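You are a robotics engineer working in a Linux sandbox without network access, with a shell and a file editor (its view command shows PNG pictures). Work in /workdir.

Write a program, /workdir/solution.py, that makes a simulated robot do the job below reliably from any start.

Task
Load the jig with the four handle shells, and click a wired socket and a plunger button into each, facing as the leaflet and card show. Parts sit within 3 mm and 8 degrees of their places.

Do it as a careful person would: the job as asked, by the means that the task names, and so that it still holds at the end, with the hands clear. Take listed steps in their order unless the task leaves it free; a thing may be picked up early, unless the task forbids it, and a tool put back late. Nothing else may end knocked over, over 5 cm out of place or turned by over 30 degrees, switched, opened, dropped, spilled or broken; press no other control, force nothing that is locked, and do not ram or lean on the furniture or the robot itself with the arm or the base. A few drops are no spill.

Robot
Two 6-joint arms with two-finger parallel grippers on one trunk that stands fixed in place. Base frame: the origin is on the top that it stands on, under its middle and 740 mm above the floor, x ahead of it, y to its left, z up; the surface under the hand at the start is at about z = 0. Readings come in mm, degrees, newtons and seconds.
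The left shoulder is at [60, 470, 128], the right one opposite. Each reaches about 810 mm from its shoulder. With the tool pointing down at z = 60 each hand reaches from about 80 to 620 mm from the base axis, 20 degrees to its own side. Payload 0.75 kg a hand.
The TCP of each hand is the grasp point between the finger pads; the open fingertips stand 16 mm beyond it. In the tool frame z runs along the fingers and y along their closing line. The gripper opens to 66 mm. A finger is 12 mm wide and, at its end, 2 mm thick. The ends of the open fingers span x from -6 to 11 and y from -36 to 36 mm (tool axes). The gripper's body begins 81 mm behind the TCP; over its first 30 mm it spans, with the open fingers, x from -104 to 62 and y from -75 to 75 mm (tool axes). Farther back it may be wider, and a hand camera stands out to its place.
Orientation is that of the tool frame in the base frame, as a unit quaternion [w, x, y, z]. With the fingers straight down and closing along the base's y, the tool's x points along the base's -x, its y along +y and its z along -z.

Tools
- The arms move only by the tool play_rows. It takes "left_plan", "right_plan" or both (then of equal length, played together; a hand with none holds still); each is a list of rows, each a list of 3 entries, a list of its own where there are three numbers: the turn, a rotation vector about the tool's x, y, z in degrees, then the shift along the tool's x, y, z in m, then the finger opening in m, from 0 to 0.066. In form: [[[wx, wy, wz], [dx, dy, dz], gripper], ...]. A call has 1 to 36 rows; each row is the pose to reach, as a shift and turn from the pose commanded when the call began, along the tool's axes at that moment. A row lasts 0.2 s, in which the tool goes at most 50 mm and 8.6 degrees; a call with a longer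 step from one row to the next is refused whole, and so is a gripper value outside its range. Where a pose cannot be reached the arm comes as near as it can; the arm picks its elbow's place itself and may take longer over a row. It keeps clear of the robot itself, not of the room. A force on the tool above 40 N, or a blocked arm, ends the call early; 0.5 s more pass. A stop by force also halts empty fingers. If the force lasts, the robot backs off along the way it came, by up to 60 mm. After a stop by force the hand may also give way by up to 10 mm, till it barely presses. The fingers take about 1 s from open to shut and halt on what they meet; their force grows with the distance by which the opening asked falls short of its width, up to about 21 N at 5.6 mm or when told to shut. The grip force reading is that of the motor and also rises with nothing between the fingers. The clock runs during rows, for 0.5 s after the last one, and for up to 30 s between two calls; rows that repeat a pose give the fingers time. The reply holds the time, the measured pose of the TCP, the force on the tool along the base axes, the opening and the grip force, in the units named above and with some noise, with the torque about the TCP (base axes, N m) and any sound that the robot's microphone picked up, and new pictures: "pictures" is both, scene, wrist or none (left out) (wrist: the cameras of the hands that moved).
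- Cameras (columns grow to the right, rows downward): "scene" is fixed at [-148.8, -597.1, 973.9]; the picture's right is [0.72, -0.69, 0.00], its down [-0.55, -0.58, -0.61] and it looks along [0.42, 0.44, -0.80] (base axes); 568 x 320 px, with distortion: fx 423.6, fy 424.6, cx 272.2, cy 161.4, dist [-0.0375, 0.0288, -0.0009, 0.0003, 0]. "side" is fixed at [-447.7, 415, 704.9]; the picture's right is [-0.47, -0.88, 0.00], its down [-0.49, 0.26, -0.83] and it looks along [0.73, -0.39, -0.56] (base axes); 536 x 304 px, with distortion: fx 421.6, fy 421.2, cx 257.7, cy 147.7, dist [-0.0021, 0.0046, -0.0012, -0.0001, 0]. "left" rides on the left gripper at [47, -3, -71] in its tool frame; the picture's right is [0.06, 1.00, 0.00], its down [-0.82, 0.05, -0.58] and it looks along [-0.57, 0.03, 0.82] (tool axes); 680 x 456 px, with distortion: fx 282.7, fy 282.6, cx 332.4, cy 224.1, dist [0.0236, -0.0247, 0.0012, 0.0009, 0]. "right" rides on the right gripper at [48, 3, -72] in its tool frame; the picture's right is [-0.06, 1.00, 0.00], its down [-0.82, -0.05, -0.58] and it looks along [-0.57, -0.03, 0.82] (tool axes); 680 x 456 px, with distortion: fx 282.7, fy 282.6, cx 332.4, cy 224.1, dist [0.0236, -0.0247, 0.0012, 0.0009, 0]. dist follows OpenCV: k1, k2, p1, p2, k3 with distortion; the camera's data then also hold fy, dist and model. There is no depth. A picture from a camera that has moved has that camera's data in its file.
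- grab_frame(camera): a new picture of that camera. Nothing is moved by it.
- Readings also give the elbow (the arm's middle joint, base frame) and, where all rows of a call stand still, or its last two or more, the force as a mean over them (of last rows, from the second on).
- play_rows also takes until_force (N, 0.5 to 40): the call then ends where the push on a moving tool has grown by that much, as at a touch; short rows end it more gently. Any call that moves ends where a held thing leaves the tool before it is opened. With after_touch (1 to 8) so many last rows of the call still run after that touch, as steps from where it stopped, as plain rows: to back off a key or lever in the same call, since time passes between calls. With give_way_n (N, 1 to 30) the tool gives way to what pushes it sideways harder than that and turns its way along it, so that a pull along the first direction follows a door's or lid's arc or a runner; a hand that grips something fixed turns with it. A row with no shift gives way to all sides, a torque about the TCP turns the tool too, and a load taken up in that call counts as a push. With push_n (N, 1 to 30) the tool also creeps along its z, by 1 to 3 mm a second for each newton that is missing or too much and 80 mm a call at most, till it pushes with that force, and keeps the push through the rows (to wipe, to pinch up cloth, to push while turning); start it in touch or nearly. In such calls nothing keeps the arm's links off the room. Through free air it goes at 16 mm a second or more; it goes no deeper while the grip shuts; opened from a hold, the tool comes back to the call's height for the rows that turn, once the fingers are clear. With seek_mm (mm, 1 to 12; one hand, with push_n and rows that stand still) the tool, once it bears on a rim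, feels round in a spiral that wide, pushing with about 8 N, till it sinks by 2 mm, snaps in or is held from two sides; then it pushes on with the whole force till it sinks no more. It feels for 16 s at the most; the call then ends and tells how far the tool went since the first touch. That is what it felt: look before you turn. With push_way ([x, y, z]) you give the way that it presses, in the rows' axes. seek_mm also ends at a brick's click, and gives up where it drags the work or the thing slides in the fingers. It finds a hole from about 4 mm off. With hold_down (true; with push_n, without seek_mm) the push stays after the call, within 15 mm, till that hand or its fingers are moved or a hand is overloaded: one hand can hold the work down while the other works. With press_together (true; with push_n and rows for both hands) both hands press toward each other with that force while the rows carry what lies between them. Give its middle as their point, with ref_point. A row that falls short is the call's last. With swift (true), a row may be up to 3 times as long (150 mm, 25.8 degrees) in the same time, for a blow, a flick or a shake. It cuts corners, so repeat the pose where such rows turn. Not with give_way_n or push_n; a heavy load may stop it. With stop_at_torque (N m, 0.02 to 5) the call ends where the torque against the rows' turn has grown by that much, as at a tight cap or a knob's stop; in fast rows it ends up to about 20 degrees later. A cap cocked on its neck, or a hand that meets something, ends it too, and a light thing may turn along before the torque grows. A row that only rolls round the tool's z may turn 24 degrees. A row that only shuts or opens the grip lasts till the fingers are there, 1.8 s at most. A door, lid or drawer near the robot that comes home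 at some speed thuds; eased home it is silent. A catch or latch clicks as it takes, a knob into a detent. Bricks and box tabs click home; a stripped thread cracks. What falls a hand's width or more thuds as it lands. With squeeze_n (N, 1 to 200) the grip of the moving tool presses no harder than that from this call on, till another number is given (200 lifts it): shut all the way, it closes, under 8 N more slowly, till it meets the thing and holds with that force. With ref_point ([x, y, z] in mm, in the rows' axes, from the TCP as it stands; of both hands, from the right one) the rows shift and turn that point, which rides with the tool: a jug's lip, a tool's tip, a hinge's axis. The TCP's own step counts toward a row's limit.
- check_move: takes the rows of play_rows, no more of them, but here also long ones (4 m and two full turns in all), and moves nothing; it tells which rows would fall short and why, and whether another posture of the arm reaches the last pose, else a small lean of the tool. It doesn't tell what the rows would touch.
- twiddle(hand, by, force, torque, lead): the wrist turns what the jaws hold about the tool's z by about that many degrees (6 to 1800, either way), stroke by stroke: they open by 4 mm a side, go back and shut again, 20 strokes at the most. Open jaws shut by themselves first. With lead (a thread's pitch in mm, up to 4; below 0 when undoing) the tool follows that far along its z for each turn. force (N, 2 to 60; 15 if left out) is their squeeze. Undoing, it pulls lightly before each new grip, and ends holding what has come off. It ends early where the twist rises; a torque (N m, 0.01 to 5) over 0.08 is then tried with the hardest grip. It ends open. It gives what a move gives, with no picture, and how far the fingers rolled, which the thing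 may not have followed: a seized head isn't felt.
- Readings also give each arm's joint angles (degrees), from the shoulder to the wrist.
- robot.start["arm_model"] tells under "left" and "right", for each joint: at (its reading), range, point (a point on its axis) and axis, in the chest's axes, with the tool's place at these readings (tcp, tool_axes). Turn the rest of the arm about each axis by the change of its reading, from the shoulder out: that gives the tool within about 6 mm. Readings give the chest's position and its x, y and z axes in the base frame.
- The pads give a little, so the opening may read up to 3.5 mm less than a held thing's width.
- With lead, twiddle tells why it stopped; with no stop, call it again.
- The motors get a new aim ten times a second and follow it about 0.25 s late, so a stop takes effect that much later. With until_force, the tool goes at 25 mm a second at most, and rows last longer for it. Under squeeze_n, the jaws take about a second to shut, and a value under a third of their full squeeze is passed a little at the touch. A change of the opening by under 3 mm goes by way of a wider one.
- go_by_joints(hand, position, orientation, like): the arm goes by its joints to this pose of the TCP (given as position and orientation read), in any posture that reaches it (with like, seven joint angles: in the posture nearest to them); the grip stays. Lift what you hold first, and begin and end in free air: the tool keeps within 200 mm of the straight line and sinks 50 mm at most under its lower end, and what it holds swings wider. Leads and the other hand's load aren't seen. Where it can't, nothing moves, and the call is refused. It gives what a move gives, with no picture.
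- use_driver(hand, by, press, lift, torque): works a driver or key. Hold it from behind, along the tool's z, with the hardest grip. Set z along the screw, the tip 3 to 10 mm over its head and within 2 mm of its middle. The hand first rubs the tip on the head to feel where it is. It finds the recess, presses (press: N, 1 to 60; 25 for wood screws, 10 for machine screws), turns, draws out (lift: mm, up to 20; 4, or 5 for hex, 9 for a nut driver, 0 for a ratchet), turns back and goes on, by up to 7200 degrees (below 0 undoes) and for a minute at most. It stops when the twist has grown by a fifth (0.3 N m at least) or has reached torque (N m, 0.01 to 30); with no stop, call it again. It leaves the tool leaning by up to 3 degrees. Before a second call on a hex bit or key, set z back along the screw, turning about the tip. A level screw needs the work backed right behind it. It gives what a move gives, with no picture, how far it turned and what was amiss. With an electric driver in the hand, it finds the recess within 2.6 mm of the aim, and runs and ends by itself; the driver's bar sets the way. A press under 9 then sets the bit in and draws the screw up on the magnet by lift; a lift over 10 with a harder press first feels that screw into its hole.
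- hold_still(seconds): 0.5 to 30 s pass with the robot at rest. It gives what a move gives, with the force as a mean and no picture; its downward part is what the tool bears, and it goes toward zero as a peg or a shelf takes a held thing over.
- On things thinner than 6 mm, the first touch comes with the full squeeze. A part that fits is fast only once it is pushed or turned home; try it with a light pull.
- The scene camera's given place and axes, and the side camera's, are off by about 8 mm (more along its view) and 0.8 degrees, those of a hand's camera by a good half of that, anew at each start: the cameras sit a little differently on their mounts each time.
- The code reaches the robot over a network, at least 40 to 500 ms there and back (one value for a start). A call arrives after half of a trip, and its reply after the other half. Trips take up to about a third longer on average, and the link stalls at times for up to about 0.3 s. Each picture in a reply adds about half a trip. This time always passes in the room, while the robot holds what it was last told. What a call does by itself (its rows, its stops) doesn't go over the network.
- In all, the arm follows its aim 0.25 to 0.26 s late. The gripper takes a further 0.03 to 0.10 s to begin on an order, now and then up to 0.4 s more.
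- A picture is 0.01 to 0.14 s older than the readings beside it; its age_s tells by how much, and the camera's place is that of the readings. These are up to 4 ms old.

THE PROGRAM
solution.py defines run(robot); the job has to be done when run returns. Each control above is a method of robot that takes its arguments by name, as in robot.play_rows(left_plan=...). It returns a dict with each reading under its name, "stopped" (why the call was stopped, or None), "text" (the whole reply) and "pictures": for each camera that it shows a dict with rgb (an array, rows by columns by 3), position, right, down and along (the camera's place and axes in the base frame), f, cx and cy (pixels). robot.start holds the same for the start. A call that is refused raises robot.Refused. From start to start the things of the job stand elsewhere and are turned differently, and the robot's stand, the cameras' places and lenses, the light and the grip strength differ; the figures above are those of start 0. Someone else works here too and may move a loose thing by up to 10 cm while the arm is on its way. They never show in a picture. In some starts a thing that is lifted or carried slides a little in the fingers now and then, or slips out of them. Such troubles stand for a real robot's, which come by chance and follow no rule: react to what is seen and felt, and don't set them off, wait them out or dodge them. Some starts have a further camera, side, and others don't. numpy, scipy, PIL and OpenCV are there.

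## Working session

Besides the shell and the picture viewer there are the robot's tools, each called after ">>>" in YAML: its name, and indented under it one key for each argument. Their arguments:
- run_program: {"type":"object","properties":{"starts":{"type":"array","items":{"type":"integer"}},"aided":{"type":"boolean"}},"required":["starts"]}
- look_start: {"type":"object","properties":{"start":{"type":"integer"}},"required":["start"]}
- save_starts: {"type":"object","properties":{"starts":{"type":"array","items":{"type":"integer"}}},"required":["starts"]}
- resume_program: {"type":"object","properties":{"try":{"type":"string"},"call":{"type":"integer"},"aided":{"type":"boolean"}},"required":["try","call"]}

Start 0 reads:
time: 0.0
left_position: [276.6, 88.7, 277.9]
left_orientation: [-0.003, 0.0, 1.0, 0.005]
left_contact_force: [1.0, 0.6, 0.8]
left_torque: [-0.01, 0.04, -0.03]
left_grip_width: 66.0
left_grasp_force: 0.1
left_joint angles: [60.4, 18.8, 0.0, 54.8, 0.0, 107.1, 60.4]
left_elbow: [136.1, 337.0, 393.0]
right_position: [322.4, -146.4, 242.2]
right_orientation: [-0.004, 0.0, 1.0, -0.004]
right_contact_force: [0.0, 0.3, 0.3]
right_torque: [0.02, -0.03, 0.0]
right_grip_width: 66.0
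right_grasp_force: 0.0
right_joint angles: [50.9, 12.0, 0.0, 71.7, 0.2, 96.9, 50.8]
right_elbow: [136.0, -375.9, 409.0]
chest position: [-0.0, -0.0, 128.0]
chest axes: [[1.0, -0.0002, 0.0], [0.0002, 1.0, 0.0], [0.0, 0.0, 1.0]]
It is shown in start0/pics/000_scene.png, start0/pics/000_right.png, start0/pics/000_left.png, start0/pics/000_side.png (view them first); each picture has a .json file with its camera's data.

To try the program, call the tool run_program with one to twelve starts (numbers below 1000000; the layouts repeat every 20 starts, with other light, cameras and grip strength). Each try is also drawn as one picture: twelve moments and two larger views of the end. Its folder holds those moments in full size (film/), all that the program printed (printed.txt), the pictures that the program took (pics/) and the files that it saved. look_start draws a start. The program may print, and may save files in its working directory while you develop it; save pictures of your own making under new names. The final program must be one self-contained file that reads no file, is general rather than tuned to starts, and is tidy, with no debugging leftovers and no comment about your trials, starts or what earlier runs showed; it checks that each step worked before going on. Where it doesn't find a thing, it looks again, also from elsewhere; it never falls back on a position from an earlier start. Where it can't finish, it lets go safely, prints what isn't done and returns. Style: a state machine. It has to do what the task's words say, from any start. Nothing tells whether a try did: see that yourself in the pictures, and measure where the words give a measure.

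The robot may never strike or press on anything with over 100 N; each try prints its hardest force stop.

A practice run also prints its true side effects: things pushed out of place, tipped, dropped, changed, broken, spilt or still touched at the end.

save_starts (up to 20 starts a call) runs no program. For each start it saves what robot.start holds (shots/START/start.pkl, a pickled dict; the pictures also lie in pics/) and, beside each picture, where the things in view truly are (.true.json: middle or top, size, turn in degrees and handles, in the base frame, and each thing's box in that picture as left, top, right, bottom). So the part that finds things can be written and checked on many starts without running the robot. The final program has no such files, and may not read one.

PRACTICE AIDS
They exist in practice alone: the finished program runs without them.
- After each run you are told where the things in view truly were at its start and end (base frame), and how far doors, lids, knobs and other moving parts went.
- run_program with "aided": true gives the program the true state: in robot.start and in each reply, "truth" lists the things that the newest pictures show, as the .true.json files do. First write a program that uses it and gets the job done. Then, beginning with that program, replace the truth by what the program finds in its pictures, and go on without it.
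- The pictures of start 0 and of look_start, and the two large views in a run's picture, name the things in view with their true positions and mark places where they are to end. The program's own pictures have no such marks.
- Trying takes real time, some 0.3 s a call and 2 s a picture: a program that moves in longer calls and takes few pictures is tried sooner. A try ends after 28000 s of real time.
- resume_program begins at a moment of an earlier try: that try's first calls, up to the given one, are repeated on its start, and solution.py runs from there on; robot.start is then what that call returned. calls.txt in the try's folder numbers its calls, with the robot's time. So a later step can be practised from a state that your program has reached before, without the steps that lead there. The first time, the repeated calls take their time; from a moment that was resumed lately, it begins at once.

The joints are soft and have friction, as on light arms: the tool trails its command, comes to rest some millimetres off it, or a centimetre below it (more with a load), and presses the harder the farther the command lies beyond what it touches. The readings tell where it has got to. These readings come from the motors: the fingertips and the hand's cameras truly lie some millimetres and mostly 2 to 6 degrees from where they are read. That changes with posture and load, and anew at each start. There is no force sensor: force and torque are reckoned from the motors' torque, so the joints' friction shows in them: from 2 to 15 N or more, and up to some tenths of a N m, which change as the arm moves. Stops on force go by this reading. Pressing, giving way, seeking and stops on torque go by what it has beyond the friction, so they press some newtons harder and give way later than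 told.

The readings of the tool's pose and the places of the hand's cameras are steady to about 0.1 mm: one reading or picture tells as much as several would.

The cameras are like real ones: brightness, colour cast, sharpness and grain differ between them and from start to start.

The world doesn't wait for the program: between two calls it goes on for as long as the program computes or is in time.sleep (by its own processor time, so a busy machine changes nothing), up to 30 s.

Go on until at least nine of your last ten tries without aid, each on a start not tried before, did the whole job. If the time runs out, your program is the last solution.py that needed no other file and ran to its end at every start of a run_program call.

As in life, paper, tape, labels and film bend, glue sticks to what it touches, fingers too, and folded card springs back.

```bash
cd /workdir; ls -laR . | head -60; cat start0/pics/*.json; nproc; free -g; python3 -V; pip list 2>/dev/null
```

```text
.:
total 16
drwxr-xr-x  4 agent agent 4096 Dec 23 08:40 .
drwxr-xr-x 22 root  root  4096 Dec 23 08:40 ..
drwxr-xr-x  2 agent agent 4096 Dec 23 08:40 pics
drwxr-xr-x  3 agent agent 4096 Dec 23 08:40 start0

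./pics:
total 8
drwxr-xr-x 2 agent agent 4096 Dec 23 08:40 .
drwxr-xr-x 4 agent agent 4096 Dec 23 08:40 ..

./start0:
total 12
drwxr-xr-x 3 agent agent 4096 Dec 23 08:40 .
drwxr-xr-x 4 agent agent 4096 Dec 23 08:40 ..
drwxr-xr-x 2 agent agent 4096 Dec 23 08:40 pics

./start0/pics:
total 1352
drwxr-xr-x 2 agent agent   4096 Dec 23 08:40 .
drwxr-xr-x 3 agent agent   4096 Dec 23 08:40 ..
-rw-r--r-- 1 agent agent    272 Jan  1  1970 000_left.json
-rw-r--r-- 1 agent agent 479757 Jan  1  1970 000_left.png
-rw-r--r-- 1 agent agent    276 Jan  1  1970 000_right.json
-rw-r--r-- 1 agent agent 358927 Jan  1  1970 000_right.png
-rw-r--r-- 1 agent agent    276 Jan  1  1970 000_scene.json
-rw-r--r-- 1 agent agent 264581 Jan  1  1970 000_scene.png
-rw-r--r-- 1 agent agent    275 Jan  1  1970 000_side.json
-rw-r--r-- 1 agent agent 248639 Jan  1  1970 000_side.png
{"position": [229.1, 85.0, 350.1], "right": [-0.0596, 0.9982, 0.0109], "down": [0.8198, 0.0428, 0.5711], "along": [0.5696, 0.0431, -0.8208], "f": 282.7, "cx": 332.4, "cy": 224.1, "fy": 282.6, "dist": [0.0236, -0.0247, 0.0012, 0.0009, 0], "model": "radial", "age_s": 0.052}{"position": [275.1, -143.4, 313.8], "right": [0.0591, 0.9982, -0.0068], "down": [0.8217, -0.0448, 0.5681], "along": [0.5668, -0.0392, -0.8229], "f": 282.7, "cx": 332.4, "cy": 224.1, "fy": 282.6, "dist": [0.0236, -0.0247, 0.0012, 0.0009, 0], "model": "radial", "age_s": 0.038}{"position": [-148.8, -597.1, 973.9], "right": [0.7242, -0.6896, 0.0], "down": [-0.5483, -0.5759, -0.6064], "along": [0.4181, 0.4392, -0.7952], "f": 423.6, "cx": 272.2, "cy": 161.4, "fy": 424.6, "dist": [-0.0375, 0.0288, -0.0009, 0.0003, 0], "model": "radial", "age_s": 0.043}{"position": [-447.7, 415.0, 704.9], "right": [-0.468, -0.8837, 0.0], "down": [-0.4921, 0.2606, -0.8306], "along": [0.734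, -0.3887, -0.5569], "f": 421.6, "cx": 257.7, "cy": 147.7, "fy": 421.2, "dist": [-0.0021, 0.0046, -0.0012, -0.0001, 0], "model": "radial", "age_s": 0.039}2
               total        used        free      shared  buff/cache   available
Mem:               3           0           3           0           0           3
Swap:              0           0           0
Python 3.13.15
```

View /workdir/start0/pics/000_scene.png

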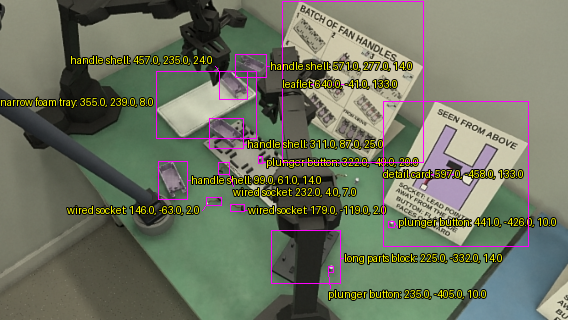

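View /workdir/start0/pics/000_right.png

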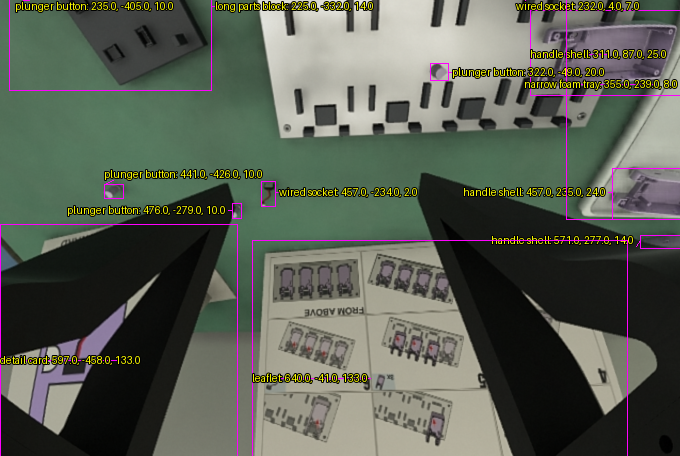

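View /workdir/start0/pics/000_left.png

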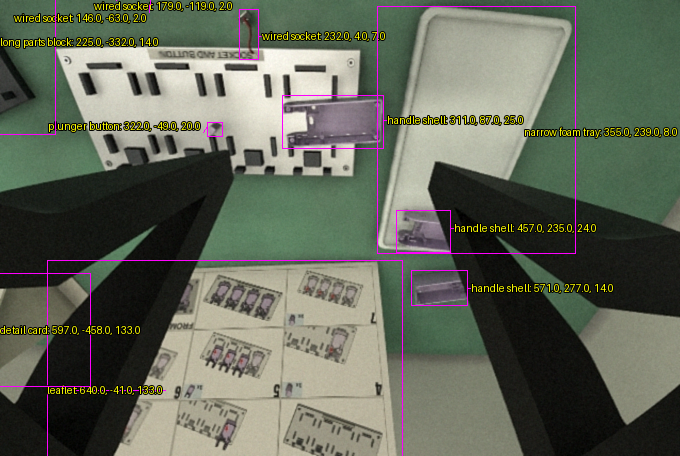

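View /workdir/start0/pics/000_side.png

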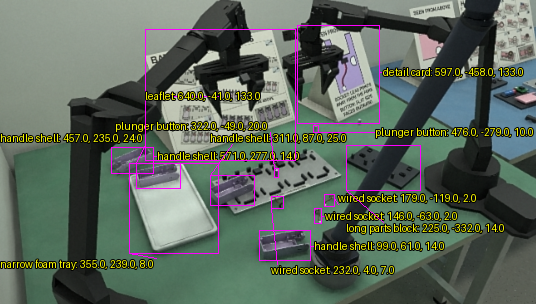

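>>> save_starts:
  starts: [0,1,2,3,4,5,6,7,8,9,10,11,12,13,14,15,16,17,18,19]

```text
shots/0: start.pkl, pics/000_scene.true.json, pics/000_right.true.json, pics/000_left.true.json, pics/000_side.true.json
shots/1: start.pkl, pics/000_scene.true.json, pics/000_right.true.json, pics/000_left.true.json, pics/000_side.true.json
shots/2: start.pkl, pics/000_scene.true.json, pics/000_right.true.json, pics/000_left.true.json, pics/000_side.true.json
shots/3: start.pkl, pics/000_scene.true.json, pics/000_right.true.json, pics/000_left.true.json, pics/000_side.true.json
shots/4: start.pkl, pics/000_scene.true.json, pics/000_right.true.json, pics/000_left.true.json, pics/000_side.true.json
shots/5: start.pkl, pics/000_scene.true.json, pics/000_right.true.json, pics/000_left.true.json, pics/000_side.true.json
shots/6: start.pkl, pics/000_scene.true.json, pics/000_right.true.json, pics/000_left.true.json, pics/000_side.true.json
shots/7: start.pkl, pics/000_scene.true.json, pics/000_right.true.json, pics/000_left.true.json, pics/000_side.true.json
shots/8: start.pkl, pics/000_scene.true.json, pics/000_right.true.json, pics/000_left.true.json, pics/000_side.true.json
shots/9: start.pkl, pics/000_scene.true.json, pics/000_right.true.json, pics/000_left.true.json, pics/000_side.true.json
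shots/10: start.pkl, pics/000_scene.true.json, pics/000_right.true.json, pics/000_left.true.json, pics/000_side.true.json
shots/11: start.pkl, pics/000_scene.true.json, pics/000_right.true.json, pics/000_left.true.json, pics/000_side.true.json
shots/12: start.pkl, pics/000_scene.true.json, pics/000_right.true.json, pics/000_left.true.json, pics/000_side.true.json
shots/13: start.pkl, pics/000_scene.true.json, pics/000_right.true.json, pics/000_left.true.json, pics/000_side.true.json
shots/14: start.pkl, pics/000_scene.true.json, pics/000_right.true.json, pics/000_left.true.json, pics/000_side.true.json
shots/15: start.pkl, pics/000_scene.true.json, pics/000_right.true.json, pics/000_left.true.json, pics/000_side.true.json
shots/16: start.pkl, pics/000_scene.true.json, pics/000_right.true.json, pics/000_left.true.json, pics/000_side.true.json
shots/17: start.pkl, pics/000_scene.true.json, pics/000_right.true.json, pics/000_left.true.json, pics/000_side.true.json
shots/18: start.pkl, pics/000_scene.true.json, pics/000_right.true.json, pics/000_left.true.json, pics/000_side.true.json
shots/19: start.pkl, pics/000_scene.true.json, pics/000_right.true.json, pics/000_left.true.json, pics/000_side.true.json
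```

>>> look_start:
  start: 1

```text
time: 0.0
left_position: [329.7, 129.9, 217.5]
left_orientation: [-0.004, 0.0, 1.0, 0.005]
left_contact_force: [0.4, 0.3, 0.3]
left_torque: [0.03, -0.01, -0.02]
left_grip_width: 66.0
left_grasp_force: 0.1
left_joint angles: [51.6, 15.4, 0.0, 71.7, 0.0, 93.7, 51.5]
left_elbow: [145.0, 363.1, 401.8]
right_position: [322.1, -148.1, 244.7]
right_orientation: [-0.003, 0.0, 1.0, -0.005]
right_contact_force: [-0.4, 0.1, -1.0]
right_torque: [0.04, 0.03, 0.01]
right_grip_width: 66.0
right_grasp_force: 0.1
right_joint angles: [50.9, 11.8, 0.0, 71.5, -0.1, 97.3, 50.9]
right_elbow: [135.0, -377.0, 410.0]
chest position: [0.0, 0.0, 127.8]
chest axes: [[1.0, -0.0002, 0.0], [0.0002, 1.0, 0.0], [0.0, 0.0, 1.0]]
pictures: runs/002_start1/pics/000_scene.png, runs/002_start1/pics/000_right.png, runs/002_start1/pics/000_left.png, runs/002_start1/pics/000_side.png
```

```bash
cd /workdir; ls -R shots/0 runs; cat shots/0/pics/000_scene.true.json; echo; cat shots/0/pics/000_left.true.json; python3 -c "
import pickle
s=pickle.load(open('shots/0/start.pkl','rb'))
for k,v in s.items():
    if k=='pictures':
        for c,p in v.items(): print(c,{a:(b if a!='rgb' else b.shape) for a,b in p.items()})
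    else: print(k,':',v)
"; python3 -c "
import cv2,scipy,numpy,PIL;print(cv2.__version__,scipy.__version__,numpy.__version__,PIL.__version__)"; which gcc g++ cc clang tcc; python3 -c "help('modules')" 2>/dev/null | tail -80; lscpu
```

```text
runs:
002_start1

runs/002_start1:
pics

runs/002_start1/pics:
000_left.json
000_left.png
000_right.json
000_right.png
000_scene.json
000_scene.png
000_side.json
000_side.png

shots/0:
pics
start.pkl

shots/0/pics:
000_left.json
000_left.png
000_left.true.json
000_right.json
000_right.png
000_right.true.json
000_scene.json
000_scene.png
000_scene.true.json
000_side.json
000_side.png
000_side.true.json
{"time_s": 0.0, "things": [{"name": "handle shell", "centre": [99.0, 61.0, 14.0], "size": [105.0, 44.0, 27.0], "yaw": -104.0, "tilt": 0, "foot_top_z": [0.0, 27.0], "box": [158, 161, 187, 199]}, {"name": "handle shell", "centre": [571.0, 277.0, 14.0], "size": [105.0, 44.0, 27.0], "yaw": 103.0, "tilt": 0, "foot_top_z": [0.0, 27.0], "box": [235, 54, 266, 77]}, {"name": "handle shell", "centre": [311.0, 87.0, 25.0], "size": [105.0, 44.0, 27.0], "yaw": -86.0, "tilt": 3, "foot_top_z": [9.0, 41.0], "box": [209, 118, 243, 148]}, {"name": "handle shell", "centre": [457.0, 235.0, 24.0], "size": [105.0, 44.0, 27.0], "yaw": -97.0, "tilt": 0, "foot_top_z": [10.0, 37.0], "box": [219, 71, 247, 99]}, {"name": "wired socket", "centre": [457.0, -234.0, 2.0], "size": [34.0, 21.0, 19.0], "yaw": 178.0, "tilt": 29, "foot_top_z": [-14.0, 19.0]}, {"name": "plunger button", "centre": [235.0, -405.0, 10.0], "size": [11.0, 9.0, 19.0], "yaw": -175.0, "tilt": 0, "foot_top_z": [0.0, 19.0], "box": [328, 266, 333, 272]}, {"name": "wired socket", "centre": [232.0, 4.0, 7.0], "size": [34.0, 21.0, 19.0], "yaw": -146.0, "tilt": 12, "foot_top_z": [-6.0, 20.0], "box": [218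, 162, 229, 174]}, {"name": "plunger button", "centre": [476.0, -279.0, 10.0], "size": [11.0, 9.0, 19.0], "yaw": 30.0, "tilt": 0, "foot_top_z": [0.0, 19.0]}, {"name": "wired socket", "centre": [179.0, -119.0, 2.0], "size": [34.0, 21.0, 19.0], "yaw": -41.0, "tilt": 29, "foot_top_z": [-14.0, 19.0], "box": [230, 204, 244, 211]}, {"name": "plunger button", "centre": [441.0, -426.0, 10.0], "size": [11.0, 9.0, 19.0], "yaw": 8.0, "tilt": 0, "foot_top_z": [0.0, 19.0], "box": [388, 221, 394, 227]}, {"name": "wired socket", "centre": [146.0, -63.0, 2.0], "size": [34.0, 21.0, 19.0], "yaw": 0.0, "tilt": 29, "foot_top_z": [-14.0, 19.0], "box": [206, 197, 221, 205]}, {"name": "plunger button", "centre": [322.0, -49.0, 20.0], "size": [11.0, 9.0, 19.0], "yaw": 132.0, "tilt": 0, "foot_top_z": [10.0, 29.0], "box": [258, 156, 262, 163]}, {"name": "long parts block", "centre": [225.0, -332.0, 14.0], "size": [100.0, 174.0, 28.0], "yaw": -73.0, "tilt": 0, "foot_top_z": [0.0, 28.0], "box": [271, 230, 340, 283]}, {"name": "narrow foam tray", "centre": [355.0, 239.0, 8.0], "size": [150.0, 290.0, 16.0], "yaw": -93.0, "tilt": 0, "foot_top_z": [0.0, 16.0], "box": [156, 71, 256, 138]}, {"name": "leaflet", "centre": [640.0, -41.0, 133.0], "size": [420.0, 193.0, 265.0], "yaw": -86.0, "tilt": 0, "foot_top_z": [0.0, 265.0], "box": [282, 1, 423, 162]}, {"name": "detail card", "centre": [597.0, -458.0, 133.0], "size": [220.0, 193.0, 265.0], "yaw": -78.0, "tilt": 0, "foot_top_z": [0.0, 265.0], "box": [383, 101, 528, 246]}]}
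{"time_s": 0.0, "things": [{"name": "handle shell", "centre": [99.0, 61.0, 14.0], "size": [105.0, 44.0, 27.0], "yaw": -104.0, "tilt": 0, "foot_top_z": [0.0, 27.0]}, {"name": "handle shell", "centre": [571.0, 277.0, 14.0], "size": [105.0, 44.0, 27.0], "yaw": 103.0, "tilt": 0, "foot_top_z": [0.0, 27.0], "box": [411, 270, 467, 305]}, {"name": "handle shell", "centre": [311.0, 87.0, 25.0], "size": [105.0, 44.0, 27.0], "yaw": -86.0, "tilt": 3, "foot_top_z": [9.0, 41.0], "box": [282, 95, 383, 148]}, {"name": "handle shell", "centre": [457.0, 235.0, 24.0], "size": [105.0, 44.0, 27.0], "yaw": -97.0, "tilt": 0, "foot_top_z": [10.0, 37.0], "box": [396, 210, 450, 252]}, {"name": "wired socket", "centre": [457.0, -234.0, 2.0], "size": [34.0, 21.0, 19.0], "yaw": 178.0, "tilt": 29, "foot_top_z": [-14.0, 19.0]}, {"name": "plunger button", "centre": [235.0, -405.0, 10.0], "size": [11.0, 9.0, 19.0], "yaw": -175.0, "tilt": 0, "foot_top_z": [0.0, 19.0]}, {"name": "wired socket", "centre": [232.0, 4.0, 7.0], "size": [34.0, 21.0, 19.0], "yaw": -146.0, "tilt": 12, "foot_top_z": [-6.0, 20.0], "box": [239, 9, 258, 59]}, {"name": "plunger button", "centre": [476.0, -279.0, 10.0], "size": [11.0, 9.0, 19.0], "yaw": 30.0, "tilt": 0, "foot_top_z": [0.0, 19.0]}, {"name": "wired socket", "centre": [179.0, -119.0, 2.0], "size": [34.0, 21.0, 19.0], "yaw": -41.0, "tilt": 29, "foot_top_z": [-14.0, 19.0], "box": [94, -45, 138, -11]}, {"name": "plunger button", "centre": [441.0, -426.0, 10.0], "size": [11.0, 9.0, 19.0], "yaw": 8.0, "tilt": 0, "foot_top_z": [0.0, 19.0]}, {"name": "wired socket", "centre": [146.0, -63.0, 2.0], "size": [34.0, 21.0, 19.0], "yaw": 0.0, "tilt": 29, "foot_top_z": [-14.0, 19.0], "box": [153, -70, 172, -51]}, {"name": "plunger button", "centre": [322.0, -49.0, 20.0], "size": [11.0,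 9.0, 19.0], "yaw": 132.0, "tilt": 0, "foot_top_z": [10.0, 29.0], "box": [207, 122, 222, 136]}, {"name": "long parts block", "centre": [225.0, -332.0, 14.0], "size": [100.0, 174.0, 28.0], "yaw": -73.0, "tilt": 0, "foot_top_z": [0.0, 28.0], "box": [-65, -53, 55, 134]}, {"name": "narrow foam tray", "centre": [355.0, 239.0, 8.0], "size": [150.0, 290.0, 16.0], "yaw": -93.0, "tilt": 0, "foot_top_z": [0.0, 16.0], "box": [377, 6, 575, 253]}, {"name": "leaflet", "centre": [640.0, -41.0, 133.0], "size": [420.0, 193.0, 265.0], "yaw": -86.0, "tilt": 0, "foot_top_z": [0.0, 265.0], "box": [47, 260, 402, 520]}, {"name": "detail card", "centre": [597.0, -458.0, 133.0], "size": [220.0, 193.0, 265.0], "yaw": -78.0, "tilt": 0, "foot_top_z": [0.0, 265.0], "box": [-54, 273, 90, 386]}]}stopped : None
text : time: 0.0
left_position: [276.6, 88.7, 277.9]
left_orientation: [-0.003, 0.0, 1.0, 0.005]
left_contact_force: [1.0, 0.6, 0.8]
left_torque: [-0.01, 0.04, -0.03]
left_grip_width: 66.0
left_grasp_force: 0.1
left_joint angles: [60.4, 18.8, 0.0, 54.8, 0.0, 107.1, 60.4]
left_elbow: [136.1, 337.0, 393.0]
right_position: [322.4, -146.4, 242.2]
right_orientation: [-0.004, 0.0, 1.0, -0.004]
right_contact_force: [0.0, 0.3, 0.3]
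right_torque: [0.02, -0.03, 0.0]
right_grip_width: 66.0
right_grasp_force: 0.0
right_joint angles: [50.9, 12.0, 0.0, 71.7, 0.2, 96.9, 50.8]
right_elbow: [136.0, -375.9, 409.0]
chest position: [-0.0, -0.0, 128.0]
chest axes: [[1.0, -0.0002, 0.0], [0.0002, 1.0, 0.0], [0.0, 0.0, 1.0]]
time : 0.0
left_position : [276.6, 88.7, 277.9]
left_orientation : [-0.003, 0.0, 1.0, 0.005]
left_contact_force : [1.0, 0.6, 0.8]
left_torque : [-0.01, 0.04, -0.03]
left_grip_width : 66.0
left_grasp_force : 0.1
left_joint angles : [60.4, 18.8, 0.0, 54.8, 0.0, 107.1, 60.4]
left_elbow : [136.1, 337.0, 393.0]
right_position : [322.4, -146.4, 242.2]
right_orientation : [-0.004, 0.0, 1.0, -0.004]
right_contact_force : [0.0, 0.3, 0.3]
right_torque : [0.02, -0.03, 0.0]
right_grip_width : 66.0
right_grasp_force : 0.0
right_joint angles : [50.9, 12.0, 0.0, 71.7, 0.2, 96.9, 50.8]
right_elbow : [136.0, -375.9, 409.0]
chest position : [-0.0, -0.0, 128.0]
chest axes : [[1.0, -0.0002, 0.0], [0.0002, 1.0, 0.0], [0.0, 0.0, 1.0]]
scene {'position': array([-148.8, -597.1,  973.9]), 'right': array([ 0.7242, -0.6896,  0.    ]), 'down': array([-0.5483, -0.5759, -0.6064]), 'along': array([ 0.4181,  0.4392, -0.7952]), 'f': 423.6, 'cx': 272.2, 'cy': 161.4, 'fy': 424.6, 'dist': array([-0.0375,  0.0288, -0.0009,  0.0003,  0.    ]), 'model': 'radial', 'age_s': 0.043, 'rgb': (320, 568, 3)}
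right {'position': array([ 275.1, -143.4,  313.8]), 'right': array([ 0.0591,  0.9982, -0.0068]), 'down': array([ 0.8217, -0.0448,  0.5681]), 'along': array([ 0.5668, -0.0392, -0.8229]), 'f': 282.7, 'cx': 332.4, 'cy': 224.1, 'fy': 282.6, 'dist': array([ 0.0236, -0.0247,  0.0012,  0.0009,  0.    ]), 'model': 'radial', 'age_s': 0.038, 'rgb': (456, 680, 3)}
left {'position': array([229.1,  85. , 350.1]), 'right': array([-0.0596,  0.9982,  0.0109]), 'down': array([0.8198, 0.0428, 0.5711]), 'along': array([ 0.5696,  0.0431, -0.8208]), 'f': 282.7, 'cx': 332.4, 'cy': 224.1, 'fy': 282.6, 'dist': array([ 0.0236, -0.0247,  0.0012,  0.0009,  0.    ]), 'model': 'radial', 'age_s': 0.052, 'rgb': (456, 680, 3)}
side {'position': array([-447.7,  415. ,  704.9]), 'right': array([-0.468 , -0.8837,  0.    ]), 'down': array([-0.4921,  0.2606, -0.8306]), 'along': array([ 0.734 , -0.3887, -0.5569]), 'f': 421.6, 'cx': 257.7, 'cy': 147.7, 'fy': 421.2, 'dist': array([-0.0021,  0.0046, -0.0012, -0.0001,  0.    ]), 'model': 'radial', 'age_s': 0.039, 'rgb': (304, 536, 3)}
arm_model : {'left': {'at': [60.41, 18.81, 0.0, 54.81, 0.0, 107.08, 60.36], 'range': [[-175.0, 175.0], [-104.0, 70.0], [0.0, 0.0], [2.0, 178.0], [-175.0, 175.0], [-105.0, 126.0], [-175.0, 175.0]], 'point': [[60.0, 470.0, -48.0], [60.0, 470.0, 0.0], [60.0, 470.0, 0.0], [135.6, 336.8, 264.8], [230.4, 170.0, 321.2], [277.7, 86.6, 349.4], [277.1, 87.7, 244.7]], 'axis': [[0.0, 0.0, -1.0], [0.8696, 0.4938, 0.0], [0.0, 0.0, 0.0], [0.8696, 0.4938, 0.0], [-0.4737, 0.8343, -0.282], [0.8696, 0.4938, 0.0], [0.006, -0.0106, 0.9999]], 'slides': [False, False, False, False, False, False, False], 'tcp': [276.6, 88.7, 149.7], 'tool_axes': [[-1.0, 0.0001, 0.0052], [0.0001, 0.9999, 0.0106], [-0.0052, 0.0106, -0.9999]]}, 'right': {'at': [50.89, 11.99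, 0.0, 71.7, 0.19, 96.91, 50.83], 'range': [[-175.0, 175.0], [-104.0, 70.0], [0.0, 0.0], [2.0, 178.0], [-175.0, 175.0], [-105.0, 126.0], [-175.0, 175.0]], 'point': [[60.0, -470.0, -48.0], [60.0, -470.0, 0.0], [60.0, -470.0, 0.0], [136.1, -376.4, 281.1], [261.5, -222.2, 303.1], [324.2, -145.1, 314.1], [323.2, -145.7, 209.3]], 'axis': [[0.0, 0.0, 1.0], [-0.776, 0.6308, 0.0], [0.0, 0.0, 0.0], [-0.776, 0.6308, 0.0], [0.627, 0.7713, 0.1098], [-0.7762, 0.6305, 0.0033], [-0.0092, -0.0061, -0.9999]], 'slides': [False, False, False, False, False, False, False], 'tcp': [322.4, -146.3, 114.3], 'tool_axes': [[-1.0, -0.0006, 0.0084], [-0.0006, 1.0, -0.0061], [-0.0084, -0.0061, -0.9999]]}}
4.12.0 1.16.1 2.3.5 12.3.0
__future__          _string             fileinput           resource
__hello__           _strptime           fnmatch             rlcompleter
__phello__          _struct             fractions           robot_link
_abc                _suggestions        fsspec              runpy
_aix_support        _symtable           ftplib              sched
_android_support    _sysconfig          functools           scipy
_apple_support      _sysconfigdata__linux_x86_64-linux-gnu gc                  secrets
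_ast                _testbuffer         genericpath         select
_asyncio            _testcapi           getopt              selectors
_bisect             _testclinic         getpass             shelve
_blake2             _testclinic_limited gettext             shlex
_bz2                _testexternalinspection glfw                shutil
_codecs             _testimportmultiple glob                signal
_codecs_cn          _testinternalcapi   graphlib            site
_codecs_hk          _testlimitedcapi    grp                 smtplib
_codecs_iso2022     _testmultiphase     gzip                socket
_codecs_jp          _testsinglephase    hashlib             socketserver
_codecs_kr          _thread             heapq               sqlite3
_codecs_tw          _threading_local    hmac                sre_compile
_collections        _tokenize           html                sre_constants
_collections_abc    _tracemalloc        http                sre_parse
_colorize           _typing             idlelib             ssl
_compat_pickle      _uuid               imaplib             stat
_compression        _warnings           importlib           statistics
_contextvars        _weakref            importlib_resources string
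_csv                _weakrefset         inspect             stringprep
_ctypes             _xxtestfuzz         io                  struct
_ctypes_test        _zoneinfo           ipaddress           subprocess
_curses             abc                 itertools           symtable
_curses_panel       absl                json                sys
_datetime           antigravity         keyword             sysconfig
_dbm                argparse            linecache           syslog
_decimal            array               locale              tabnanny
_elementtree        ast                 logging             tarfile
_functools          asyncio             lzma                tempfile
_gdbm               atexit              mailbox             termios
_hashlib            base64              marshal             test
_heapq              bdb                 math                textwrap
_imp                binascii            mimetypes           this
_interpchannels     bisect              mmap                threading
_interpqueues       builtins            modulefinder        time
_interpreters       bz2                 mujoco              timeit
_io                 cProfile            multiprocessing     tkinter
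_ios_support        calendar            netrc               token
_json               cmath               ntpath              tokenize
_locale             cmd                 nturl2path          tomllib
_lsprof             code                numbers             trace
_lzma               codecs              numpy               traceback
_markupbase         codeop              opcode              tracemalloc
_md5                collections         operator            tty
_multibytecodec     colorsys            optparse            turtle
_multiprocessing    compileall          os                  turtledemo
_opcode             concurrent          pathlib             types
_opcode_metadata    configparser        pdb                 typing
_operator           contextlib          pickle              typing_extensions
_osx_support        contextvars         pickletools         unicodedata
_pickle             copy                pkgutil             unittest
_posixshmem         copyreg             platform            urllib
_posixsubprocess    csv                 plistlib            uuid
_py_abc             ctypes              poplib              venv
_pydatetime         curses              posix               warnings
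_pydecimal          cv2                 posixpath           wave
_pyio               dataclasses         pprint              weakref
_pylong             datetime            profile             webbrowser
_pyrepl             dbm                 pstats              wsgiref
_queue              decimal             pty                 xml
_random             difflib             pwd                 xmlrpc
_sha1               dis                 py_compile          xxlimited
_sha2               doctest             pyclbr              xxlimited_35
_sha3               email               pydoc               xxsubtype
_signal             encodings           pydoc_data          zipapp
_sitebuiltins       ensurepip           pyexpat             zipfile
_socket             enum                queue               zipimport
_sqlite3            errno               quopri              zipp
_sre                etils               random              zlib
_ssl                faulthandler        re                  zoneinfo

Enter any module name to get more help.  Or, type "modules spam" to search
for modules whose name or summary contain the string "spam".
which: no gcc in (/usr/local/sbin:/usr/local/bin:/usr/sbin:/usr/bin:/sbin:/bin)
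which: no g++ in (/usr/local/sbin:/usr/local/bin:/usr/sbin:/usr/bin:/sbin:/bin)
which: no cc in (/usr/local/sbin:/usr/local/bin:/usr/sbin:/usr/bin:/sbin:/bin)
which: no clang in (/usr/local/sbin:/usr/local/bin:/usr/sbin:/usr/bin:/sbin:/bin)
which: no tcc in (/usr/local/sbin:/usr/local/bin:/usr/sbin:/usr/bin:/sbin:/bin)
bash: lscpu: command not found
```

View /workdir/runs/002_start1/pics/000_scene.png

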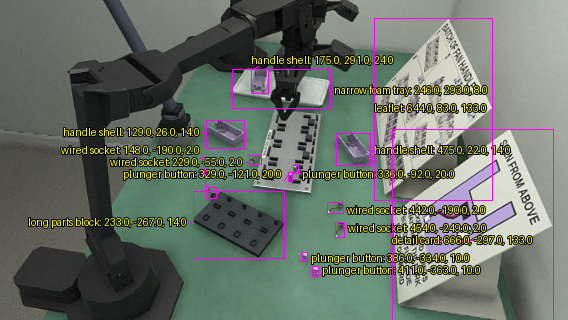

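```bash
mkdir -p /workdir/dev /workdir/v; cd /workdir; cat > dev/sheet.py <<'E'
import pickle,cv2,numpy as np,json
def load(i): return pickle.load(open(f'/workdir/shots/{i}/start.pkl','rb'))
if __name__=='__main__':
    for k in range(0,20,10):
        ims=[]
        for i in range(k,k+10):
            s=load(i); p=s['pictures']['scene']; im=p['rgb'][:,:,::-1].copy()
            print(i,{c:(q['rgb'].shape[:2],q['f']) for c,q in s['pictures'].items()},p['position'])
            im=cv2.resize(im,(568,320)); cv2.putText(im,str(i),(5,20),0,0.7,(0,255,255),2); ims.append(im)
        ims+= [ims[0]*0]*2
        cv2.imwrite(f'/workdir/v/sc{k}.png',np.vstack([np.hstack(ims[j:j+3]) for j in range(0,12,3)]))
E
python3 dev/sheet.py
```

```text
0 {'scene': ((320, 568), 423.6), 'right': ((456, 680), 282.7), 'left': ((456, 680), 282.7), 'side': ((304, 536), 421.6)} [-148.8 -597.1  973.9]
1 {'scene': ((320, 568), 398.8), 'right': ((456, 680), 282.7), 'left': ((456, 680), 282.7), 'side': ((304, 536), 421.6)} [ 397.4 -800.5  697.7]
2 {'scene': ((320, 568), 423.6), 'right': ((456, 680), 282.7), 'left': ((456, 680), 282.7), 'side': ((304, 536), 398.0)} [-309.3  553.4  808.5]
3 {'scene': ((320, 568), 405.9), 'right': ((456, 680), 282.7), 'left': ((456, 680), 282.7), 'side': ((304, 536), 421.6)} [ 510.4 -899.7  418.2]
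4 {'scene': ((320, 568), 423.6), 'right': ((456, 680), 282.7), 'left': ((456, 680), 282.7), 'side': ((304, 536), 417.4)} [-233.9 -731.   762.2]
5 {'scene': ((320, 568), 349.1), 'right': ((456, 680), 282.7), 'left': ((456, 680), 282.7), 'side': ((304, 536), 368.0)} [ 239.4 -862.4  751.5]
6 {'scene': ((320, 568), 423.6), 'right': ((456, 680), 282.7), 'left': ((456, 680), 282.7), 'side': ((304, 536), 383.4)} [-380.8  474.1  716.9]
7 {'scene': ((320, 568), 333.7), 'right': ((456, 680), 282.7), 'left': ((456, 680), 282.7), 'side': ((304, 536), 421.6)} [ 435.3 -742.7  722. ]
8 {'scene': ((320, 568), 318.7), 'right': ((456, 680), 282.7), 'left': ((456, 680), 282.7), 'side': ((304, 536), 421.6)} [ 432.8 -834.3  730. ]
9 {'scene': ((320, 568), 423.6), 'right': ((456, 680), 282.7), 'left': ((456, 680), 282.7), 'side': ((304, 536), 281.7)} [-147.6 -600.8  934.1]
10 {'scene': ((320, 568), 423.6), 'right': ((456, 680), 282.7), 'left': ((456, 680), 282.7), 'side': ((304, 536), 421.6)} [-328.9  464.4  735.8]
11 {'scene': ((320, 568), 423.6), 'right': ((456, 680), 282.7), 'left': ((456, 680), 282.7), 'side': ((304, 536), 421.6)} [  60.5 -998.8  435.1]
12 {'scene': ((320, 568), 423.6), 'right': ((456, 680), 282.7), 'left': ((456, 680), 282.7), 'side': ((304, 536), 421.6)} [ 180.8 -966.7  427.7]
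13 {'scene': ((320, 568), 423.6), 'right': ((456, 680), 282.7), 'left': ((456, 680), 282.7), 'side': ((304, 536), 341.0)} [-167.7 -318.6 1087.3]
14 {'scene': ((320, 568), 423.6), 'right': ((456, 680), 282.7), 'left': ((456, 680), 282.7), 'side': ((304, 536), 421.6)} [-318.6 -477.7  761.2]
15 {'scene': ((320, 568), 423.6), 'right': ((456, 680), 282.7), 'left': ((456, 680), 282.7), 'side': ((304, 536), 421.6)} [-460.9  437.7  687.5]
16 {'scene': ((320, 568), 398.9), 'right': ((456, 680), 282.7), 'left': ((456, 680), 282.7), 'side': ((304, 536), 389.7)} [  77.  -949.4  485.2]
17 {'scene': ((320, 568), 423.6), 'right': ((456, 680), 282.7), 'left': ((456, 680), 282.7), 'side': ((304, 536), 421.6)} [-142.9 -375.3  954. ]
18 {'scene': ((320, 568), 423.6), 'right': ((456, 680), 282.7), 'left': ((456, 680), 282.7), 'side': ((304, 536), 318.7)} [ -351.2 -1003.3  1435.2]
19 {'scene': ((320, 568), 423.6), 'right': ((456, 680), 282.7), 'left': ((456, 680), 282.7), 'side': ((304, 536), 407.2)} [-314.3 -722.2  668.5]
```

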